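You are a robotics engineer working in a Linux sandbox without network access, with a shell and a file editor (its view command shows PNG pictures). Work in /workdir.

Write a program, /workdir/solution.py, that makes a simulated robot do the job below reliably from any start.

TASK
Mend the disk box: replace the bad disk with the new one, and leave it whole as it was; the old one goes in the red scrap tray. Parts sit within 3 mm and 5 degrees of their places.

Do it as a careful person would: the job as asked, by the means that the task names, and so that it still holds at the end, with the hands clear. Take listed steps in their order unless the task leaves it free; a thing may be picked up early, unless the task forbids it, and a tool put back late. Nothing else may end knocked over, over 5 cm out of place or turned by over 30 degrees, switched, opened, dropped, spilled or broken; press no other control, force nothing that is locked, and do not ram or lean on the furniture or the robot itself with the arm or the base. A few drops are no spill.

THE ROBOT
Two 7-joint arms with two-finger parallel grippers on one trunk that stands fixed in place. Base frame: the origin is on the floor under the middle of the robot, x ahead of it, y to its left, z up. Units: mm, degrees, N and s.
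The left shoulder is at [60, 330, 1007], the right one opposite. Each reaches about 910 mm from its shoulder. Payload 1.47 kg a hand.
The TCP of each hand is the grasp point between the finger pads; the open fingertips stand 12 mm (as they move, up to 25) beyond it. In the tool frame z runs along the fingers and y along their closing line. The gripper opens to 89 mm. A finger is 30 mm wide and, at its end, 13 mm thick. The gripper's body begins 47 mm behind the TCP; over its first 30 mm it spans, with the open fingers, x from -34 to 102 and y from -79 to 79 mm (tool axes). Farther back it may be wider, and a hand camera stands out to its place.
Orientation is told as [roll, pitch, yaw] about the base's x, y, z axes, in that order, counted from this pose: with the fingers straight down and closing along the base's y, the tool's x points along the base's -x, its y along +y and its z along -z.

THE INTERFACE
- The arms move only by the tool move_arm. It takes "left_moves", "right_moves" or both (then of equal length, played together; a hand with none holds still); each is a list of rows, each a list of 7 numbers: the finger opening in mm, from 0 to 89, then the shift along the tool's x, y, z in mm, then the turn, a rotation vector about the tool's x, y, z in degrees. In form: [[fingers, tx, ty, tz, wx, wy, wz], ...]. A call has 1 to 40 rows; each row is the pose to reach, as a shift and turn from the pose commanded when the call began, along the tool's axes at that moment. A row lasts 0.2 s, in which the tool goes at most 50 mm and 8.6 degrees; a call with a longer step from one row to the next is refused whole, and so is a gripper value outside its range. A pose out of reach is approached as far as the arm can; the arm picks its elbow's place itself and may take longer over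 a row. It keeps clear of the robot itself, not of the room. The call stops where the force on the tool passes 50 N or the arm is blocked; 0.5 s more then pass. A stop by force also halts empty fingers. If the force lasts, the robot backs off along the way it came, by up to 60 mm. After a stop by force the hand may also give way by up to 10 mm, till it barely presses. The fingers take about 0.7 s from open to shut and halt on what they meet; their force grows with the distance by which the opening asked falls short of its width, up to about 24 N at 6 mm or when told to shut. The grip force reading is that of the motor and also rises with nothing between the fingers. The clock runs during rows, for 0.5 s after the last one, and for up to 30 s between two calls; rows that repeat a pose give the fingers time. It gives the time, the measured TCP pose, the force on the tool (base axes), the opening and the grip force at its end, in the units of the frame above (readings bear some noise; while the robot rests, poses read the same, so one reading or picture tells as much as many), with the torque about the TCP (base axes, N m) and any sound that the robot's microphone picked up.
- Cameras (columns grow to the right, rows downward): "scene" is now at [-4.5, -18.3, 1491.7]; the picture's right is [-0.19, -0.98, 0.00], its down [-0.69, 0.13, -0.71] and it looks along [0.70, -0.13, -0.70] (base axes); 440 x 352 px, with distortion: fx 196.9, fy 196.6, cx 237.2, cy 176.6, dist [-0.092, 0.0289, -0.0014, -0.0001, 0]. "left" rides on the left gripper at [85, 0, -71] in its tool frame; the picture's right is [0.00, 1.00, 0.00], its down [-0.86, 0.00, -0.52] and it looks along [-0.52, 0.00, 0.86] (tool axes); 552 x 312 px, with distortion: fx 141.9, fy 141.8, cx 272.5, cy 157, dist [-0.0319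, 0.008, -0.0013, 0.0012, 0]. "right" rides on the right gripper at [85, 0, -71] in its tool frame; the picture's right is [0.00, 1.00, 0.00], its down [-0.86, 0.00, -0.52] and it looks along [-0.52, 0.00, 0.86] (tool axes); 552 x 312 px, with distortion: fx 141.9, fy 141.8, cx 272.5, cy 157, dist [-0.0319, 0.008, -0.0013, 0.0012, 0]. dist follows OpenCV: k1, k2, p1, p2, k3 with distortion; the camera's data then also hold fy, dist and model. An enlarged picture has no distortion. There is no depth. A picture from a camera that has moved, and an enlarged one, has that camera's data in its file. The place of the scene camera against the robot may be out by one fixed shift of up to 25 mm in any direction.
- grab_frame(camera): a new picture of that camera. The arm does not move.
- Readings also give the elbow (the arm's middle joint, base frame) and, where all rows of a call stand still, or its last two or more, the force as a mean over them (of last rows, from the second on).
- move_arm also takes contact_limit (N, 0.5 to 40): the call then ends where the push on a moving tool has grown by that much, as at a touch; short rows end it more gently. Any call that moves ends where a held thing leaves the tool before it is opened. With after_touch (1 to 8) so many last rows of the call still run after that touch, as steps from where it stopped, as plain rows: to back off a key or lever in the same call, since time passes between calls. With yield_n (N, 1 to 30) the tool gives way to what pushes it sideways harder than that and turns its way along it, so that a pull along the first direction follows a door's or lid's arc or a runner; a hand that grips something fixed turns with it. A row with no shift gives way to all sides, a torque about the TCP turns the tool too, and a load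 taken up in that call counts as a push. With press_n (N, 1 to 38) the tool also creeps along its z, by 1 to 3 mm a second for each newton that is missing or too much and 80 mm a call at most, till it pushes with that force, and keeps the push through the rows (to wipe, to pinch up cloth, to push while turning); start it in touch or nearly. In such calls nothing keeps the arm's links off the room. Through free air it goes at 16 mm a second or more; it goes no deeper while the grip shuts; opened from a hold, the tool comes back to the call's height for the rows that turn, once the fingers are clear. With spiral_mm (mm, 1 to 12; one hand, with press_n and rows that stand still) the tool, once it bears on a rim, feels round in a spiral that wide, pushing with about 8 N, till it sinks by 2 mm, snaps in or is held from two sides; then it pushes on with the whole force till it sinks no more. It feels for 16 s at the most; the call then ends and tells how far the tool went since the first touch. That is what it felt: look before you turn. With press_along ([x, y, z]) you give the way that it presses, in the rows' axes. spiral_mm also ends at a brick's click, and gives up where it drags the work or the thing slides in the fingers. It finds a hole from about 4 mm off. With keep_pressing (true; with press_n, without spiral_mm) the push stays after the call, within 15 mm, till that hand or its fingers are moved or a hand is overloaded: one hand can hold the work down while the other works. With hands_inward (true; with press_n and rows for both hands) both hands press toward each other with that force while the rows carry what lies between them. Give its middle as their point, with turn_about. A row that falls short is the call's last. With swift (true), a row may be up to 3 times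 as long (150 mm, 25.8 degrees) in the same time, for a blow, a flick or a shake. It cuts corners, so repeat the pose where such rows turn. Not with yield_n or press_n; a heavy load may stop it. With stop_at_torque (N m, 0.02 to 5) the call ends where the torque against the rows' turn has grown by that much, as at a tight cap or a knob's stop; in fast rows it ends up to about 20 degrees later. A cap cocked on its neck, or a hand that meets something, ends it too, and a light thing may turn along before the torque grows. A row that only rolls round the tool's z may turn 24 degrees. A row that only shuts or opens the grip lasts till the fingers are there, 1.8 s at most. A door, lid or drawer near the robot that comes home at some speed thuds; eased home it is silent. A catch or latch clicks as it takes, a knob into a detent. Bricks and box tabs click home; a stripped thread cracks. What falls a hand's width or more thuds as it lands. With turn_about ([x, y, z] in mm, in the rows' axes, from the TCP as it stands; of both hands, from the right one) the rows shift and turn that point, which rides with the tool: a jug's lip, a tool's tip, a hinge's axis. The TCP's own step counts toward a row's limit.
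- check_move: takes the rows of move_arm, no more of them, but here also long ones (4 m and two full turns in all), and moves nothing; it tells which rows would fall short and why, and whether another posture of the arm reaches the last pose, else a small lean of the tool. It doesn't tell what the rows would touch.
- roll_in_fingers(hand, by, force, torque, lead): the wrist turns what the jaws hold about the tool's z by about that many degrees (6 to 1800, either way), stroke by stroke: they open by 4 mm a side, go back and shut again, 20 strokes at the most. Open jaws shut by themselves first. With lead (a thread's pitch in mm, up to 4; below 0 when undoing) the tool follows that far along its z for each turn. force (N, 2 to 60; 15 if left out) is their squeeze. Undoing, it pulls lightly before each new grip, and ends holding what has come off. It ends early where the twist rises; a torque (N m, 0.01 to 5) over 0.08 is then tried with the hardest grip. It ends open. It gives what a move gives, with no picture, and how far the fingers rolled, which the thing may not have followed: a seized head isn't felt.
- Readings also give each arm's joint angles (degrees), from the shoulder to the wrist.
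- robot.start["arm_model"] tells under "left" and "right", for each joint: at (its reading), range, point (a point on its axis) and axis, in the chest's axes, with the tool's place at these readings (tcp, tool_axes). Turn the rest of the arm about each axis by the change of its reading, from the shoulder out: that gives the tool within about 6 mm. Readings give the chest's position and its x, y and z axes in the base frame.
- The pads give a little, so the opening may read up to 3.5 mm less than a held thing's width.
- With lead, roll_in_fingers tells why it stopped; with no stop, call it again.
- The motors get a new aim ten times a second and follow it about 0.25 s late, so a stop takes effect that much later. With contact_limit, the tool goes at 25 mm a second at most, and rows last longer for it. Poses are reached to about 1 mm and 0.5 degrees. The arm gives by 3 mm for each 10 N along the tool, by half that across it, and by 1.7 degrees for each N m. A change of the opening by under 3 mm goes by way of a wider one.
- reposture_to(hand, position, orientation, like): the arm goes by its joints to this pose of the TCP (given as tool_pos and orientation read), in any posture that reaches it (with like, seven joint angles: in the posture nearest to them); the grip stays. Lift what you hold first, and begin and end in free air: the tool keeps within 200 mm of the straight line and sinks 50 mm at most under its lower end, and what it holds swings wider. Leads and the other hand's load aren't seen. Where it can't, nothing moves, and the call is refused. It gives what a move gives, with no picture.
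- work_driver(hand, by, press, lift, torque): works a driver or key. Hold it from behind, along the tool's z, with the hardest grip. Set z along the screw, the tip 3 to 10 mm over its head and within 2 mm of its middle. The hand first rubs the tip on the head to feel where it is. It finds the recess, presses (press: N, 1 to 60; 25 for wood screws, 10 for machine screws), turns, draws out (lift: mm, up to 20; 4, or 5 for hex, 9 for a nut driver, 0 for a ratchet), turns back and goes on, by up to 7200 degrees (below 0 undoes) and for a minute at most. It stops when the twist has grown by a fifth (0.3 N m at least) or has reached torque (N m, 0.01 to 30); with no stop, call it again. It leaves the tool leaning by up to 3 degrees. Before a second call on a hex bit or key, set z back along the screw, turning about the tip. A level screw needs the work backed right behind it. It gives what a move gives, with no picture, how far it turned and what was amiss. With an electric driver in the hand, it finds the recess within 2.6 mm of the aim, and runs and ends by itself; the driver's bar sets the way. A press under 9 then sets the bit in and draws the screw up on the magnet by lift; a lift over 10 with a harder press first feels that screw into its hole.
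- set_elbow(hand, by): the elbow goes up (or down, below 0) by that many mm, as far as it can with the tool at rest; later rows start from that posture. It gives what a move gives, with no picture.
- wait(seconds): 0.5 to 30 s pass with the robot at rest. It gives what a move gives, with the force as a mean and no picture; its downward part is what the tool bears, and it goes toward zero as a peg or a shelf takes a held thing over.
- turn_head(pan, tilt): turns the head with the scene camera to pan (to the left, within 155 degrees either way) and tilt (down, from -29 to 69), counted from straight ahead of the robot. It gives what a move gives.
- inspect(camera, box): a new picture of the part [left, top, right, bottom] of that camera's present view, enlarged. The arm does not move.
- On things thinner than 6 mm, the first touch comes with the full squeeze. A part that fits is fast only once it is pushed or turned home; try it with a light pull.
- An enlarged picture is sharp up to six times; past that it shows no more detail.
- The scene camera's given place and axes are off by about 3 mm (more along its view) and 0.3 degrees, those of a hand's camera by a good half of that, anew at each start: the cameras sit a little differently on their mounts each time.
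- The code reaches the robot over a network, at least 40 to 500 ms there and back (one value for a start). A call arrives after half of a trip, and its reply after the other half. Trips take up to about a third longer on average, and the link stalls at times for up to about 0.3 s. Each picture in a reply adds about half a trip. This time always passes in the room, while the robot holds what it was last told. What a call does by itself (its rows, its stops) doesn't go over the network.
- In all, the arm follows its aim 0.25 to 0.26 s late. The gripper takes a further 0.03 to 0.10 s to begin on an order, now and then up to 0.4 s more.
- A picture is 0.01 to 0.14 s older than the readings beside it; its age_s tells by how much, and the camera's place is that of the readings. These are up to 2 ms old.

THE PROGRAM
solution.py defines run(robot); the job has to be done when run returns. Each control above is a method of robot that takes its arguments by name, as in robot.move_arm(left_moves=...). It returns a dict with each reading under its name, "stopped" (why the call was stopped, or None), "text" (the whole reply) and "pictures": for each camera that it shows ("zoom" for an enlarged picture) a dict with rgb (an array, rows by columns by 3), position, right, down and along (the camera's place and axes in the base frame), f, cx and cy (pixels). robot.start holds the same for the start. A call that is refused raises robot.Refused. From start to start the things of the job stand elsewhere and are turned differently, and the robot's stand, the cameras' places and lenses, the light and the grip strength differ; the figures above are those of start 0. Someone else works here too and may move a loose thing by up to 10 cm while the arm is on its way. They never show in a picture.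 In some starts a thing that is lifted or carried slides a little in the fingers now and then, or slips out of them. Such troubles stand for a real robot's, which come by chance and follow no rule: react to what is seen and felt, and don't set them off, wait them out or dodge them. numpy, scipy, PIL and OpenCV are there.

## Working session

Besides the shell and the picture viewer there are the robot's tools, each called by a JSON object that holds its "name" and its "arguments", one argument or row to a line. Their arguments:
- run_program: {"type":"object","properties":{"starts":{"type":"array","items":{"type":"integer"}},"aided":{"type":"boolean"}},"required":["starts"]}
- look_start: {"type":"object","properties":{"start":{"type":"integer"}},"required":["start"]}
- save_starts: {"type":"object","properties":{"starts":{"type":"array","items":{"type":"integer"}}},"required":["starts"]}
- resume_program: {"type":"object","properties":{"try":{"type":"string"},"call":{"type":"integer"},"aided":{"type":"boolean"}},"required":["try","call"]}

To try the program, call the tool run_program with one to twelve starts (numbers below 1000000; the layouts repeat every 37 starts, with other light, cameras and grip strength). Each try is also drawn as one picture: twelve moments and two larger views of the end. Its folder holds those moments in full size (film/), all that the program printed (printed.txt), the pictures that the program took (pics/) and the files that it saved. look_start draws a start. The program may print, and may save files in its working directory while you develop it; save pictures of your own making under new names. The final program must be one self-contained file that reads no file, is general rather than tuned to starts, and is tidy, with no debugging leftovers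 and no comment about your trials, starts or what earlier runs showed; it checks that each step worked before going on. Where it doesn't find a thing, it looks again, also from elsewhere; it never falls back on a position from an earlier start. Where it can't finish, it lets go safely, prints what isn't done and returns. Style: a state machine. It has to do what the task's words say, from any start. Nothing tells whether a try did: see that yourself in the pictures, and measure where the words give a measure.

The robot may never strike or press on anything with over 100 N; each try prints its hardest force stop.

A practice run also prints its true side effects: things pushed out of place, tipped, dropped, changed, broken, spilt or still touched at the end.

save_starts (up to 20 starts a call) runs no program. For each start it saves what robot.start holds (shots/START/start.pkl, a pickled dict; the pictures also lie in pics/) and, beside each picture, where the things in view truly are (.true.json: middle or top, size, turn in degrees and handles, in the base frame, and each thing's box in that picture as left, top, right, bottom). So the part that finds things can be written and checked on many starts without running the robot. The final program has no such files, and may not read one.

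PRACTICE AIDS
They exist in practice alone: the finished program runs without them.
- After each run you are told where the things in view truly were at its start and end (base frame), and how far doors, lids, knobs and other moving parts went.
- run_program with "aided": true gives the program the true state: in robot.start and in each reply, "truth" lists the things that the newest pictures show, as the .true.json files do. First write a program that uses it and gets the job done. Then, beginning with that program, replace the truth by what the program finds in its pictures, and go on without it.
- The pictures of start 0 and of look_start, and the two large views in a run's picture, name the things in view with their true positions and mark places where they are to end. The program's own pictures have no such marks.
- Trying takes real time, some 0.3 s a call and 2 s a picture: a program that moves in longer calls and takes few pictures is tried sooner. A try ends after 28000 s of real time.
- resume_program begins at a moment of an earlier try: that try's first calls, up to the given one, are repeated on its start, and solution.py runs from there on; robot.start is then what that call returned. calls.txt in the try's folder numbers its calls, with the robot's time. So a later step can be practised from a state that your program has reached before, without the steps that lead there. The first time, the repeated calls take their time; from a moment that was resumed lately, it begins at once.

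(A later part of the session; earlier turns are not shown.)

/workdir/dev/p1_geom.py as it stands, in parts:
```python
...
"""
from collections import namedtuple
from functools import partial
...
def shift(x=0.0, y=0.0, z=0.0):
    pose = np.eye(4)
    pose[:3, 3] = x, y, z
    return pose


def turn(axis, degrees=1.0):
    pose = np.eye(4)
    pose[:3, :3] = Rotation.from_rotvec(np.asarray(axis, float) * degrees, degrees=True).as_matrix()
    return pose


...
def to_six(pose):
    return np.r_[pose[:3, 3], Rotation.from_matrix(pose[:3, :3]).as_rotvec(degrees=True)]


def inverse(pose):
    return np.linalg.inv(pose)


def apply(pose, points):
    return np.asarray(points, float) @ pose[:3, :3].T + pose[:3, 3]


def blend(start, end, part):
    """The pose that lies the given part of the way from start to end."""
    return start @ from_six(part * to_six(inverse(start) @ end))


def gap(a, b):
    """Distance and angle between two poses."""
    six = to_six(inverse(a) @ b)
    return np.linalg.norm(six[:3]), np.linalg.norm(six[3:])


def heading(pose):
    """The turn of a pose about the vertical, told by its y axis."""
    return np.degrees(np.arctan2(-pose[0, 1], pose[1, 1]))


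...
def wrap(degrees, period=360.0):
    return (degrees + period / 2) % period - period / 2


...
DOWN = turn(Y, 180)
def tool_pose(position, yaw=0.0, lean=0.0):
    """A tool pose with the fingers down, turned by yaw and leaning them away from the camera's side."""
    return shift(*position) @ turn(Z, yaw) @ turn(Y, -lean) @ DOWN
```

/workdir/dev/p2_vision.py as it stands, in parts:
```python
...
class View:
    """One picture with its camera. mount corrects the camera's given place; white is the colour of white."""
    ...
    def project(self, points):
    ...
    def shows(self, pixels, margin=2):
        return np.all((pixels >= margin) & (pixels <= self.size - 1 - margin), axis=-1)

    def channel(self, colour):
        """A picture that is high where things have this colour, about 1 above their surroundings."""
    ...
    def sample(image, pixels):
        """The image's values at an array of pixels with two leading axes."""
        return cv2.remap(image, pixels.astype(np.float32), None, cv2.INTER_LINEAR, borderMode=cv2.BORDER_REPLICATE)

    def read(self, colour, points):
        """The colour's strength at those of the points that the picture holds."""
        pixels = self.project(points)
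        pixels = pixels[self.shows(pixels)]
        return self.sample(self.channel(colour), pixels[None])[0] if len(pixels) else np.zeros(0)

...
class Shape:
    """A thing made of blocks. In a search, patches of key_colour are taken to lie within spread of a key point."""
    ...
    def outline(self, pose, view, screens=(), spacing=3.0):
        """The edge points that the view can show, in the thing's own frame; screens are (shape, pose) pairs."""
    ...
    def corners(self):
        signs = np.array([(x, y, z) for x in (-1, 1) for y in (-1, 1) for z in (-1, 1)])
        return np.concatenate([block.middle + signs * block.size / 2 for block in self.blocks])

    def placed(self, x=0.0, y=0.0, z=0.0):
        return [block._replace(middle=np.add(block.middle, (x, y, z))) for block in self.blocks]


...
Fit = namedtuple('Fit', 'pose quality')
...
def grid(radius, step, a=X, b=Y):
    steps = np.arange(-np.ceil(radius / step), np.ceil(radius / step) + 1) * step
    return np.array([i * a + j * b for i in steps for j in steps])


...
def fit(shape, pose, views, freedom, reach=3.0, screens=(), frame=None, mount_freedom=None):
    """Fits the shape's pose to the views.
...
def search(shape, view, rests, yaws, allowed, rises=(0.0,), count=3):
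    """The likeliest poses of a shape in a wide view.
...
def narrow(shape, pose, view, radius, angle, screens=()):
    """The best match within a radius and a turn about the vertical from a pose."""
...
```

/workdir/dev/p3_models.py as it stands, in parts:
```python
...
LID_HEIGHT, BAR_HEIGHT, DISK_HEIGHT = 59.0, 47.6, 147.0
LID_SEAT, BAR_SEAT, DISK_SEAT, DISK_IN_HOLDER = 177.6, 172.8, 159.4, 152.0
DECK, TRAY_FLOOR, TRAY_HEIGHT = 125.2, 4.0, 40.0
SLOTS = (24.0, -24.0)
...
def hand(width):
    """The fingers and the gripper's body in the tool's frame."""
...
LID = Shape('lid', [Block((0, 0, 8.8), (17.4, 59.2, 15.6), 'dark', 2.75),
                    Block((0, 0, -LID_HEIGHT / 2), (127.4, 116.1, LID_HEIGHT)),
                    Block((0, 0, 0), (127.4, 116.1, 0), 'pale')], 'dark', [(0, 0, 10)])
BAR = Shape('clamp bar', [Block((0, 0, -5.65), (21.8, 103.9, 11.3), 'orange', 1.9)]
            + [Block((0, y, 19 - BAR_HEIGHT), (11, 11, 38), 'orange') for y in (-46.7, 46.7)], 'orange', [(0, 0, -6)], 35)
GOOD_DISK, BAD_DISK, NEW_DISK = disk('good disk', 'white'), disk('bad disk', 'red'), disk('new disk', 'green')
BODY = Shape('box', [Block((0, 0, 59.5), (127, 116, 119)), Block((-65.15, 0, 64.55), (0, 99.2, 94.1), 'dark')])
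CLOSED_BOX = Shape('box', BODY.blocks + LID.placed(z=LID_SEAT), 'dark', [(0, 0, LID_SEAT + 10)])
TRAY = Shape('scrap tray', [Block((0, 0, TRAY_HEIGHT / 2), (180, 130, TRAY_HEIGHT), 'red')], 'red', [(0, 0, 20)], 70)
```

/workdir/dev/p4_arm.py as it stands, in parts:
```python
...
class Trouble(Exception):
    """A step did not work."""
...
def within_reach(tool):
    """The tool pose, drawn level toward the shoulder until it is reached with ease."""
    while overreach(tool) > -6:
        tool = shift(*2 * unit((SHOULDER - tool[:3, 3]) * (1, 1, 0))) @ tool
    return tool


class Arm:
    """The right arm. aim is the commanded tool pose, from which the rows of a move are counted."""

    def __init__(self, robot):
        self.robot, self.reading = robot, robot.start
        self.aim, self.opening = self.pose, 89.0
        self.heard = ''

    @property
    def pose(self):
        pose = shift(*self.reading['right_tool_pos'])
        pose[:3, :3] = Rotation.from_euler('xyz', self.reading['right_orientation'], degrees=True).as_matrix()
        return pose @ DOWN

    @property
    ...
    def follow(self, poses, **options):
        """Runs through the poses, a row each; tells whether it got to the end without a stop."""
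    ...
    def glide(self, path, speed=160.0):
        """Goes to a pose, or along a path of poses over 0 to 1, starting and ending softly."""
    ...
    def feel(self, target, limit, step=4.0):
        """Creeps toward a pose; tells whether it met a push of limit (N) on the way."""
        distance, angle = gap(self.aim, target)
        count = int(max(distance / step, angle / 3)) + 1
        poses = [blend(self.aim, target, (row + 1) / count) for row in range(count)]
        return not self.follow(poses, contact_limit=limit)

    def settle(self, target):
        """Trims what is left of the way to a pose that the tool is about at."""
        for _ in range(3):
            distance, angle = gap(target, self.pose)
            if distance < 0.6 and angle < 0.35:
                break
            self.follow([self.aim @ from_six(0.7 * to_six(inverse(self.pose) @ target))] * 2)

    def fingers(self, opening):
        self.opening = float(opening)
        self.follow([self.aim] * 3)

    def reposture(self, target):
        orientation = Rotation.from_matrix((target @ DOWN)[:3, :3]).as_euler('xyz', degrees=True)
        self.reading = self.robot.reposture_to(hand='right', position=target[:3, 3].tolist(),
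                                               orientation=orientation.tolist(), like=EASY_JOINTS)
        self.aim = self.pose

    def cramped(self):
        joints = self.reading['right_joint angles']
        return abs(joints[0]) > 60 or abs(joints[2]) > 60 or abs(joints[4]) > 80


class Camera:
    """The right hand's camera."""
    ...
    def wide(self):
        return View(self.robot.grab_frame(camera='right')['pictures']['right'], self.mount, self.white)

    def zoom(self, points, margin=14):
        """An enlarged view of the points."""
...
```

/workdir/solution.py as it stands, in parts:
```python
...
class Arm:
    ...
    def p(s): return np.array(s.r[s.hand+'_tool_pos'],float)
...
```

View /workdir/pics/m.png

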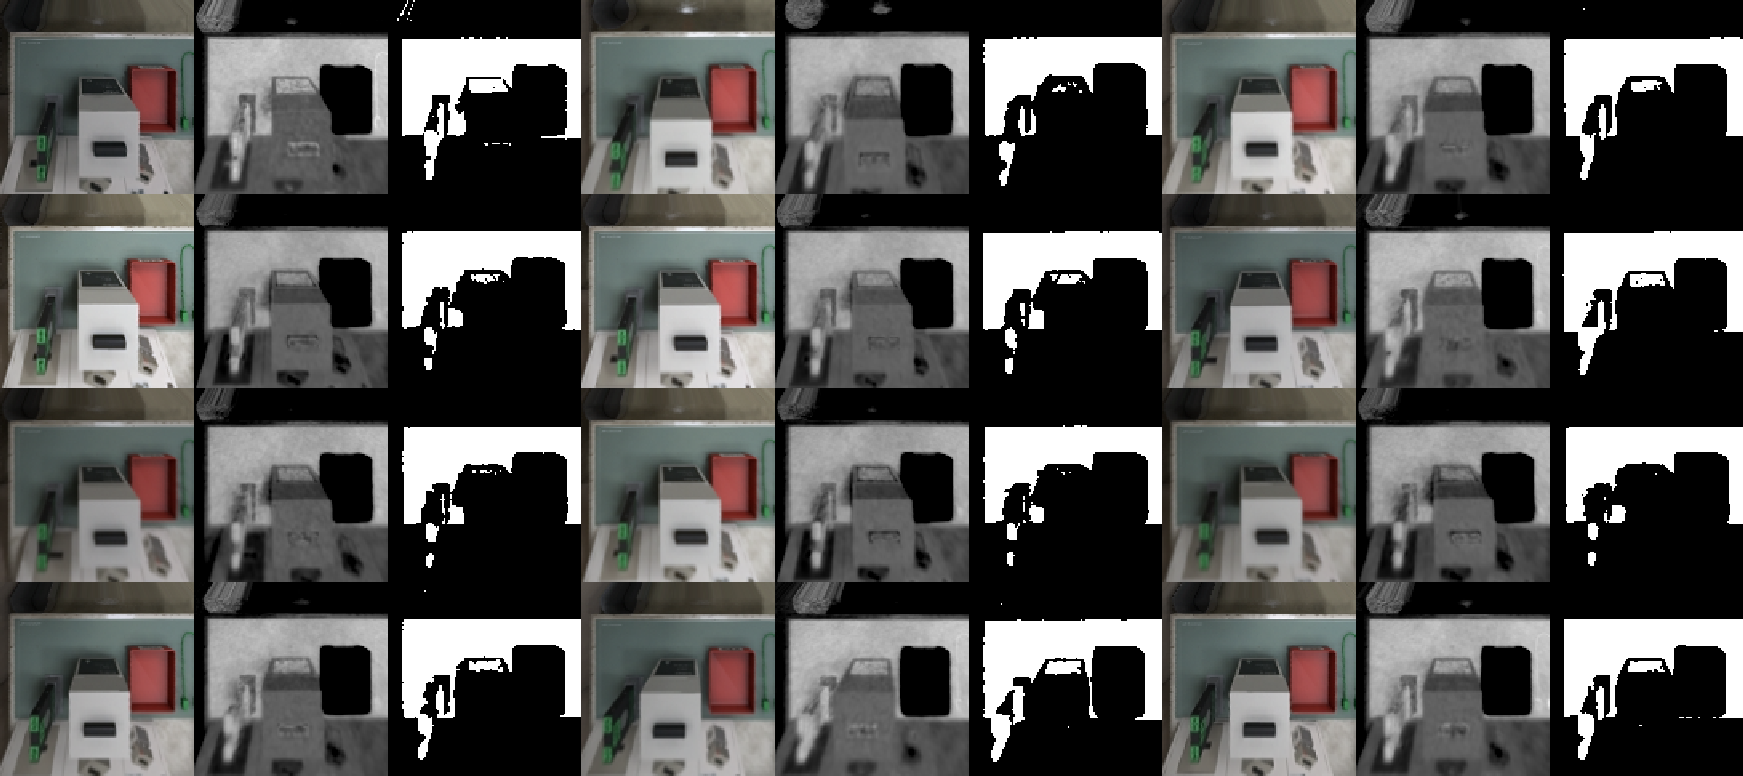

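```bash
cd /workdir/dev; python3 - <<'E'
s=open('p3_models.py').read()
s=s.replace("(180, 130, TRAY_HEIGHT)","(177, 127, TRAY_HEIGHT)")
open('p3_models.py','w').write(s)
E
cat > p5_job.py <<'E'
# ---------------------------------------------------------------- the job

class Part:
    """A part to be handled. grasp is the tool's pose in its frame, and hold its pose in the tool's frame."""

    def __init__(self, shape, height, grasp, width, opening):
        self.shape, self.name, self.height = shape, shape.name, height
        self.grasp, self.width, self.opening = grasp, width, opening
        self.pose = self.seat = self.hold = None

    def seated(self, distance=3.0, angle=4.0):
        return self.pose is not None and np.all(np.less(gap(self.pose, self.seat), (distance, angle)))


LOOKOUTS = [tool_pose((540, -240, 1150), 0, 15), tool_pose((480, -420, 1150), -20, 15),
            tool_pose((520, -60, 1150), -30, 15)]
TRAVEL_HEIGHT = 235.0
TRIES = 4


def lid_way(lift):
    """The lid's pose over its seat. It leans toward the robot as it rises, which keeps it within reach."""
    lean = 6 * np.clip((lift - 12) / 45, 0, 1)
    return shift(z=lift - LID_HEIGHT) @ turn(Y, -lean) @ shift(z=LID_HEIGHT)


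class Job:
    """The state machine: each state is a method that does a step, checks it and names the next state."""

    def __init__(self, robot):
        self.robot = robot
        self.arm = Arm(robot)
        self.camera = Camera(robot, self.arm)
        self.box = self.tray = self.held = None
        self.lid = Part(LID, LID_HEIGHT, tool_pose((0, 0, 26), -90), 18, 50)
        self.bar = Part(BAR, BAR_HEIGHT, tool_pose((0, 0, 13), -90), 22, 45)
        self.bad = Part(BAD_DISK, DISK_HEIGHT, tool_pose((-3, 0, 2), 0, 10), 20, 38)
        self.new = Part(NEW_DISK, DISK_HEIGHT, tool_pose((-6, 0, 3), 0, 20), 20, 38)

    def run(self):
        state, failures = 'clear_view', Counter()
        while state != 'done':
            note('== state', state)  # dev
            try:
                state = getattr(self, state)()
            except (Trouble, self.robot.Refused) as trouble:
                print(f'{state}: {trouble}')
                failures[state] += 1
                self.let_go()
                if failures[state] >= TRIES:
                    print('Not done:', state)
                    return
        print('The disk box is mended.')

    # ------------------------------------------------------------ states

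    def clear_view(self):
        """Parks the left hand beside the work."""
        reading = self.robot.start
        start = pose_of(reading, 'left')
        way = to_six(inverse(start) @ tool_pose((380, 380, 1130), -20))
        count = int(max(np.linalg.norm(way[:3]) / 35, np.linalg.norm(way[3:]) / 6)) + 1
        self.robot.move_arm(left_moves=[[89.0, *(way * (row + 1) / count).tolist()] for row in range(count)])
        return 'find_box'

    def find_box(self):
        for lookout in LOOKOUTS:
            view = self.overview(lookout)
            found = search(CLOSED_BOX, view, [shift(z=750)], range(-40, 41, 10),
                           lambda point: 350 < point[0] < 950 and -750 < point[1] < 300, rises=range(-90, 91, 15))
            for guess, _ in found:
                pose, quality = fit(CLOSED_BOX, guess, [view], (10, 10, 20, 0, 0, 5), 8)
                if quality > 0.5:
                    self.box = pose
                    return 'measure_box'
        raise Trouble('the disk box was not found')

    def measure_box(self):
        """Measures the box and the camera's mount together, from three sides, and takes the lid for white."""
        pose, views = self.box, []
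        for station in (tool_pose((-110, 0, 290), 0, 25), tool_pose((-20, 0, 280), -10), tool_pose((-10, 0, 250), -90)):
            self.arm.glide(within_reach(self.box @ station))
            views.append(self.camera.zoom(apply(pose, CLOSED_BOX.corners())))
            if len(views) == 1:
                pose = fit(CLOSED_BOX, narrow(CLOSED_BOX, pose, views[0], 8, 3).pose, views, (10, 10, 20, 0, 0, 5), 4).pose
        for reach in (4, 2):
            pose, quality = fit(CLOSED_BOX, pose, views, (5, 5, 5, 0, 0, 2), reach, mount_freedom=(2, 2, 2, 0.2, 0.2, 0.2))
        note('box', to_six(pose), quality, 'mount', to_six(views[0].mount))  # dev
        if quality < 0.6:
            raise Trouble('the disk box could not be measured')
        plate = views[1].project(apply(pose, [(x, y, LID_SEAT) for x in (-45, -30) for y in range(-40, 41, 5)]))
        white = np.median(View.sample(views[1].rgb, plate[None])[0], axis=0) * self.camera.white
        self.box, self.camera.mount, self.camera.white = pose, views[0].mount, white / white.mean()
        self.lid.pose = self.lid.seat = pose @ shift(z=LID_SEAT)
        self.bar.pose = self.bar.seat = pose @ shift(z=BAR_SEAT)
        return 'take_off_lid'

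    def take_off_lid(self):
        lid = self.lid
        place = self.free_place(lid, (-110, -150), (78, 72))
        self.pick(lid)
        start = lid.pose
        self.pull(lid, 14)
        self.arm.glide(lambda part: start @ lid_way(14 + 50 * part) @ inverse(lid.hold), 40)
        self.carry(lid, self.over(place, LID_SEAT + 64 - LID_HEIGHT))
        self.set_down(lid, place)
        return 'find_bad_disk'

    def find_bad_disk(self):
        """Reads the labels: the bad disk's are red."""
        for station in (tool_pose((-10, 0, 235), -90), tool_pose((-10, 0, 235), 0, 10)):
            self.travel(self.box @ station)
            view = self.camera.zoom(apply(self.bar.seat, grid(55, 55)))
            seats = [self.box @ shift(0, slot, DISK_SEAT) for slot in SLOTS]
            labels = np.concatenate([key + grid(6, 2) for key in BAD_DISK.keys])
            red = [np.mean(view.read('red', apply(seat, labels)) > 0.4) for seat in seats]
            note('red', red)  # dev
            if max(red) > 0.3 and min(red) < 0.1:
                self.bad.pose = self.bad.seat = self.new.seat = seats[np.argmax(red)]
                return 'take_off_bar'
        raise Trouble('the bad disk could not be told from the good one')

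    def take_off_bar(self):
        bar = self.bar
        place = self.free_place(bar, (-150, 0), (30, 65))
        self.pick(bar)
        self.pull(bar, 18)
        self.carry(bar, self.over(place, BAR_SEAT + 18 - BAR_HEIGHT))
        self.set_down(bar, place)
        return 'scrap_bad_disk'

    def scrap_bad_disk(self):
        """Draws the bad disk, stands its foot in the tray, leans it over and lets it slide off the fingers."""
        bad = self.bad
        self.find_tray(self.overview())
        self.pick(bad)
        self.pull(bad, 25)
        self.carry(bad, self.over(bad.pose, 172 + DISK_HEIGHT - DISK_SEAT), 70)
        self.feel_hold(bad)
        foot = shift(z=DISK_HEIGHT) @ inverse(bad.hold)
        start = self.arm.aim @ inverse(foot)

        def leaning(x, z, lean):
            return self.tray @ shift(x, 0, z) @ turn(Z, -90) @ turn(X, lean) @ foot

        end = leaning(55, 172, 0) @ inverse(foot)
        self.arm.glide(lambda part: blend(start, end, part) @ turn(X, 50 * part) @ foot, 120)
        self.find_tray(self.camera.wide())
        self.arm.glide(leaning(62, 60, 55))
        self.arm.glide(leaning(65, TRAY_FLOOR + 16, 68), 60)
        if not self.arm.feel(leaning(65, TRAY_FLOOR, 68), 2.5, 1.5):
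            note('no touch in tray')  # dev
        self.arm.fingers(30)
        self.held = None
        axis = (self.arm.aim @ bad.hold)[:3, 2]
        self.arm.glide(shift(*45 * axis) @ self.arm.aim, 40)
        self.arm.glide(shift(z=160) @ self.arm.aim)
        view = self.overview()
        self.camera.zoom(apply(self.tray, TRAY.corners()))  # dev
        return 'fit_new_disk'

    def fit_new_disk(self):
        new = self.new
        self.pick(new)
        self.pull(new, 10)
        self.carry(new, self.over(new.pose, 172 + DISK_HEIGHT - DISK_IN_HOLDER), 70)
        self.feel_hold(new)
        self.carry(new, self.over(new.seat, 172 + DISK_HEIGHT - DISK_SEAT), 100)
        self.insert(new, lambda lift: shift(z=lift), 124)
        return 'fit_bar'

    def fit_bar(self):
        bar = self.bar
        self.pick(bar)
        self.pull(bar, 10)
        self.carry(bar, self.over(bar.pose, BAR_SEAT + 18 - BAR_HEIGHT))
        self.feel_hold(bar)
        self.carry(bar, self.over(bar.seat, 18), 100)
        self.insert(bar, lambda lift: shift(z=lift), 16)
        return 'fit_lid'

    def fit_lid(self):
        lid = self.lid
        self.pick(lid)
        self.pull(lid, 10)
        self.carry(lid, self.over(lid.pose, LID_SEAT + 64 - LID_HEIGHT))
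        self.feel_hold(lid)
        self.carry(lid, lid.seat @ lid_way(64), 100)
        self.insert(lid, lid_way, 64)
        return 'finish'

    def finish(self):
        self.overview()
        return 'done'

    # ------------------------------------------------------------ looking

    def overview(self, lookout=LOOKOUTS[0]):
        """A wide view from high up, where the arm also gets back into an easy posture."""
        if self.box is not None:
            self.travel(lookout)
        if self.box is None or self.arm.cramped():
            self.arm.reposture(lookout)
        return self.camera.wide()

    def screens(self):
        return [(hand(self.arm.width), self.arm.pose), (BODY, self.box)]

    def near_box(self, point):
        return np.linalg.norm((point - self.box[:3, 3])[:2]) < 380

    def find_tray(self, view):
        screens = self.screens() + ([(self.held.shape, self.arm.pose @ self.held.hold)] if self.held else [])
        if self.tray is not None:
            pose, quality = fit(TRAY, self.tray, [view], (10, 10, 0, 0, 0, 5), 8, screens)
            note('tray again', to_six(inverse(self.box) @ pose), quality)  # dev
            if quality > 0.35:
                self.tray = pose
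                return
        found = search(TRAY, view, [self.box], range(-90, 90, 15), self.near_box)
        pose, quality = max([fit(TRAY, guess, [view], (10, 10, 0, 0, 0, 5), 8, screens) for guess, _ in found[:1]],
                            key=lambda f: f.quality, default=Fit(None, 0))
        note('tray', to_six(inverse(self.box) @ pose), quality)  # dev
        if quality < 0.3:
            raise Trouble('the scrap tray was not found')
        self.tray = shift(*pose[:3, 3]) @ turn(Z, wrap(heading(pose), 180))

    def free_place(self, part, preferred, room):
        """The part's pose on the mat, as near to the preferred place as there is room (half sizes) for it."""
        view, steps = self.overview(), np.arange(-300, 301, 5.0)
        points = np.stack(np.meshgrid(steps, steps, [0.0], indexing='ij'), -1)[:, :, 0]
        pixels = view.project(apply(self.box, points))
        mat = (view.sample(view.channel('mat'), pixels) > 0.035) & view.shows(pixels)
        mat &= np.any(abs(points[..., :2]) > (75, 70), axis=-1)
        share = cv2.blur(mat.astype(np.float32), (2 * (room[1] // 5) + 1, 2 * (room[0] // 5) + 1))
        places = points[share > 0.985]
        if not len(places):
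            raise Trouble(f'there is no room on the mat for the {part.name}')
        x, y, _ = places[np.argmin(np.linalg.norm(places[:, :2] - preferred, axis=1))]
        note('place', part.name, x, y)  # dev
        return self.box @ shift(x, y, part.height)

    def guesses(self, part):
        """Where to look for a part: where it was last, then where it shows from each lookout."""
        if part.pose is not None:
            yield part.pose
        height = DISK_IN_HOLDER if part is self.new else part.height
        for lookout in LOOKOUTS:
            view = self.overview(lookout)
            found = search(part.shape, view, [self.box @ shift(z=height)], range(-90, 90, 15), self.near_box)
            note('search', part.name, [(to_six(inverse(self.box) @ p), q) for p, q in found])  # dev
            if found and found[0].quality > 0.25:
                yield found[0].pose

    def measure(self, part, guess):
        """The pose of a part that the hand hovers over, or None."""
        view = self.camera.zoom(apply(guess, part.shape.marks()), 22)
        screens = self.screens()[:1]
        pose = narrow(part.shape, guess, view, 9, 6, screens).pose
        free, quality = fit(part.shape, pose, [view], (5, 5, 3, 2, 2, 4), 3, screens)
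        flat = shift(*free[:2, 3], guess[2, 3]) @ turn(Z, heading(free))
        flat, flat_quality = fit(part.shape, flat, [view], (5, 5, 0, 0, 0, 4), 3, screens)
        note('measure', part.name, to_six(inverse(self.box) @ free), quality, to_six(inverse(self.box) @ flat), flat_quality)  # dev
        keep(part.name, 'measure', view, flat, self)  # dev
        if flat_quality > 0.5 and flat_quality > quality - 0.12:
            return flat
        return free if quality > 0.5 else None

    def find(self, part):
        """Brings the open hand over the part and measures where it is."""
        for guess in self.guesses(part):
            for _ in range(3):
                self.travel(shift(z=45) @ guess @ part.grasp, part.opening)
                pose = self.measure(part, guess)
                if pose is None:
                    break
                if np.all(np.less(gap(pose, guess), (8, 6))):
                    part.pose = pose
                    return
                guess = pose
        part.pose = None
        raise Trouble(f'the {part.name} was not found')

    def feel_hold(self, part):
        """Measures how the held part lies in the fingers, between which it can only slide and pivot."""
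        tool = self.arm.pose
        view = self.camera.zoom(apply(tool @ part.hold, part.shape.marks()), 22)
        screens = self.screens()[:1]
        pose, quality = fit(part.shape, tool @ part.hold, [view], (4, 0.3, 4, 0.3, 4, 0.3), 4, screens, frame=tool)
        note('hold', part.name, to_six(inverse(tool) @ pose @ part.grasp), quality)  # dev
        keep(part.name, 'hold', view, pose, self)  # dev
        if quality > 0.45:
            part.hold = inverse(tool) @ pose

    # ------------------------------------------------------------ handling

    @staticmethod
    def over(pose, lift):
        return shift(z=lift) @ pose

    def travel(self, target, opening=None):
        """Brings the empty hand to a pose, or as near as it reaches, over whatever stands on the bench."""
        arm, height = self.arm, self.box[2, 3] + TRAVEL_HEIGHT
        far = np.linalg.norm((target - arm.aim)[:2, 3]) > 30 or gap(arm.aim, target)[1] > 15
        if far and arm.aim[2, 3] < height - 8:
            arm.glide(within_reach(shift(z=height - arm.aim[2, 3]) @ arm.aim))
        arm.opening = float(opening or arm.opening)
        if far and target[2, 3] < height - 8:
            arm.glide(within_reach(shift(z=height - target[2, 3]) @ target), 220)
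        arm.glide(within_reach(target), 220)

    def carry(self, part, pose, speed=130.0):
        self.arm.glide(pose @ inverse(part.hold), speed)

    def pick(self, part):
        arm = self.arm
        self.find(part)
        if part.seat is not None and part.seated(2.5, 2.5):
            part.pose = part.seat
        grasp = part.pose @ part.grasp
        arm.glide(shift(z=38) @ grasp)
        if arm.feel(grasp, 5) and gap(arm.pose, grasp)[0] > 3:
            raise Trouble(f'the fingers met something on their way to the {part.name}')
        arm.settle(grasp)
        arm.fingers(0)
        if abs(arm.width - part.width) > 3:
            raise Trouble(f'the fingers did not close on the {part.name}')
        self.held, part.hold = part, inverse(arm.pose) @ part.pose
        part.hold[1, 3] = 0.0
        self.feel_hold(part)  # dev

    def pull(self, part, lift):
        """Draws a part out of its catch along its own upright."""
        if self.arm.feel(part.pose @ shift(z=lift) @ inverse(part.hold), 25, 3):
            raise Trouble(f'the {part.name} does not come free')

    def release(self, part):
        arm = self.arm
        part.pose = arm.pose @ part.hold
        arm.fingers(part.opening)
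        self.held = None
        arm.glide(within_reach(shift(z=45) @ arm.aim), 80)

    def set_down(self, part, place):
        self.feel_hold(part)
        self.carry(part, self.over(place, 10))
        if not self.arm.feel(self.over(place, -5) @ inverse(part.hold), 2.5, 1.2):
            raise Trouble(f'the {part.name} did not touch the bench')
        self.release(part)
        part.pose = shift(*part.pose[:2, 3], place[2, 3]) @ turn(Z, heading(part.pose))
        self.find(part)

    def insert(self, part, way, depth):
        """Lowers the part along its way into the seat, pushes it home and checks that it sits."""
        arm = self.arm

        def tool(lift):
            return part.seat @ way(lift) @ inverse(part.hold)

        arm.glide(tool(depth), 80)
        self.feel_hold(part)
        arm.glide(tool(depth))
        arm.settle(tool(depth))
        arm.heard = ''
        if not arm.follow([tool(lift) for lift in np.arange(depth - 3, 11, -3)] + [tool(11)], contact_limit=5):
            raise Trouble(f'the {part.name} is blocked on its way in')
        self.feel_hold(part)
        arm.settle(tool(11))
        arm.feel(tool(-8), 14, 1.0)
        note('pushed', part.name, to_six(inverse(part.seat) @ arm.pose @ part.hold), arm.heard)  # dev
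        self.release(part)
        part.pose = part.seat
        self.find(part)
        if not part.seated():
            raise Trouble(f'the {part.name} does not sit in its place')

    def let_go(self):
        self.held = None
        self.arm.fingers(50)
        self.arm.glide(within_reach(shift(z=50) @ self.arm.aim))


def run(robot):
    robot = spy(robot)  # dev
    Job(robot).run()
E
python3 - <<'E'
s=open('p4_arm.py').read()
s=s.replace('''class Arm:
''','''def pose_of(reading, side):
    pose = shift(*reading[f'{side}_tool_pos'])
    pose[:3, :3] = Rotation.from_euler('xyz', reading[f'{side}_orientation'], degrees=True).as_matrix()
    return pose @ DOWN


class Arm:
''')
s=s.replace('''        pose = shift(*self.reading['right_tool_pos'])
        pose[:3, :3] = Rotation.from_euler('xyz', self.reading['right_orientation'], degrees=True).as_matrix()
        return pose @ DOWN
''','''        return pose_of(self.reading, 'right')
''')
open('p4_arm.py','w').write(s)
s=open('p1_geom.py').read()
s=s.replace('import namedtuple','import Counter, namedtuple')
open('p1_geom.py','w').write(s)
s=open('p2_vision.py').read()
s=s.replace('''    def placed(self''','''    def marks(self):
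        """The corners of the blocks that have an outline."""
        return Shape(self.name, [block for block in self.blocks if block.colour]).corners()

    def placed(self''')
open('p2_vision.py','w').write(s)
E
cat > p9_dev.py <<'E'


# ---- development logging
import pickle, time
np.set_printoptions(suppress=True, precision=1, linewidth=400)
_log = []
_kept = []
_state = {'n': 0, 'truth': None, 'box': None}


def _fmt(a):
    if isinstance(a, (float, np.floating)): return '%.2f' % a
    if isinstance(a, (list, tuple)): return '(' + ', '.join(_fmt(x) for x in a) + ')'
    return str(a)


def note(*a):
    with open('log.txt', 'a') as f: f.write('    ' + ' '.join(_fmt(x) for x in a) + '\n')


def keep(name, kind, view, pose, job):
    _kept.append(dict(n=_state['n'], name=name, kind=kind, pose=pose, tool=job.arm.pose, width=job.arm.width, mount=view.mount,
                      white=job.camera.white, box=job.box, truth=_state['truth']))
    pickle.dump(_kept, open('kept.pkl', 'wb'))


class spy:
    def __init__(s, robot):
        s._r = robot; s.start = robot.start; s.Refused = robot.Refused; s._seen = {}

    def __getattr__(s, name):
        f = getattr(s._r, name)
        def call(**kw):
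            try:
                r = f(**kw)
            except s.Refused as e:
                note('REFUSED', name, e); raise
            _state['n'] += 1
            line = '%3d t%.0f %s' % (_state['n'], r.get('time_s', 0), name)
            if name in ('move_arm', 'reposture_to', 'wait', 'set_elbow'):
                extra = [l for l in r['text'].split('\n') if l and not l.startswith(('left_', 'right_', 'chest', 'head', 'time_s', 'right joints', 'left joints'))]
                line += ' n%d %s %s %s F%s w%.1f j%s %s' % (len(kw.get('right_moves', [])), 'cl%g' % kw['contact_limit'] if 'contact_limit' in kw else '', r['right_tool_pos'], r['right_orientation'], r['right_wrist_force'], r['right_width'], [int(j) for j in r['right_joint angles']], ' | '.join(e[:110] for e in extra))
            if r.get('truth'):
                _state['truth'] = r['truth']
                for t in r['truth']:
                    if 'centre' in t and 'foot_top_z' in t and 'plug' not in t['name']:
                        v = (t['centre'], t['yaw'], t['tilt'])
                        if s._seen.get(t['name']) != v:
                            line += '\n        TRUE %s %s yaw %s tilt %s' % (t['name'], *v)
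                        s._seen[t['name']] = v
            with open('log.txt', 'a') as fh: fh.write(line + '\n')
            return r
        return call
E
cat > build.py <<'E'
import sys,glob
src=''.join(open(f).read() for f in sorted(glob.glob('/workdir/dev/p[1-8]_*.py')))
if len(sys.argv)>1 and sys.argv[1]=='final':
    src=''.join(l for l in src.splitlines(True) if not l.rstrip().endswith('# dev'))
else:
    src+=open('/workdir/dev/p9_dev.py').read()
    if len(sys.argv)>1: src+=open(sys.argv[1]).read()
open('/workdir/solution.py','w').write(src)
compile(src,'solution.py','exec')
print(len(src.splitlines()),'lines')
E
python3 build.py
```

```text
1001 lines
```

{"name": "run_program", "arguments": {
  "starts": [1],
  "aided": true
}}

```text
start 1: the program ran to its end; ended at 337 s after 164 calls; force stops 0; side effects: none; picture: runs/011_start1/film.png
truly, at the start (base frame, mm): new disk middle [775.0, -365.0, 818.0], turned -90.0 degrees; disk box lid middle [725.0, -230.0, 897.0], turned -90.0 degrees; scrap tray top [715.0, -72.0, 744.0], turned -90.0 degrees; green lead middle [675.0, 58.0, 743.0]
truly, at the end (base frame, mm): new disk middle [725.0, -254.0, 826.0], turned -90.0 degrees; disk box lid middle [725.0, -230.0, 898.0], turned -90.0 degrees; bad disk middle [704.0, -72.0, 754.0], turned 8.0 degrees; scrap tray top [715.0, -72.0, 744.0], turned -90.0 degrees; disk box middle [725.0, -230.0, 806.0], turned -90.0 degrees
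The disk box is mended.
```

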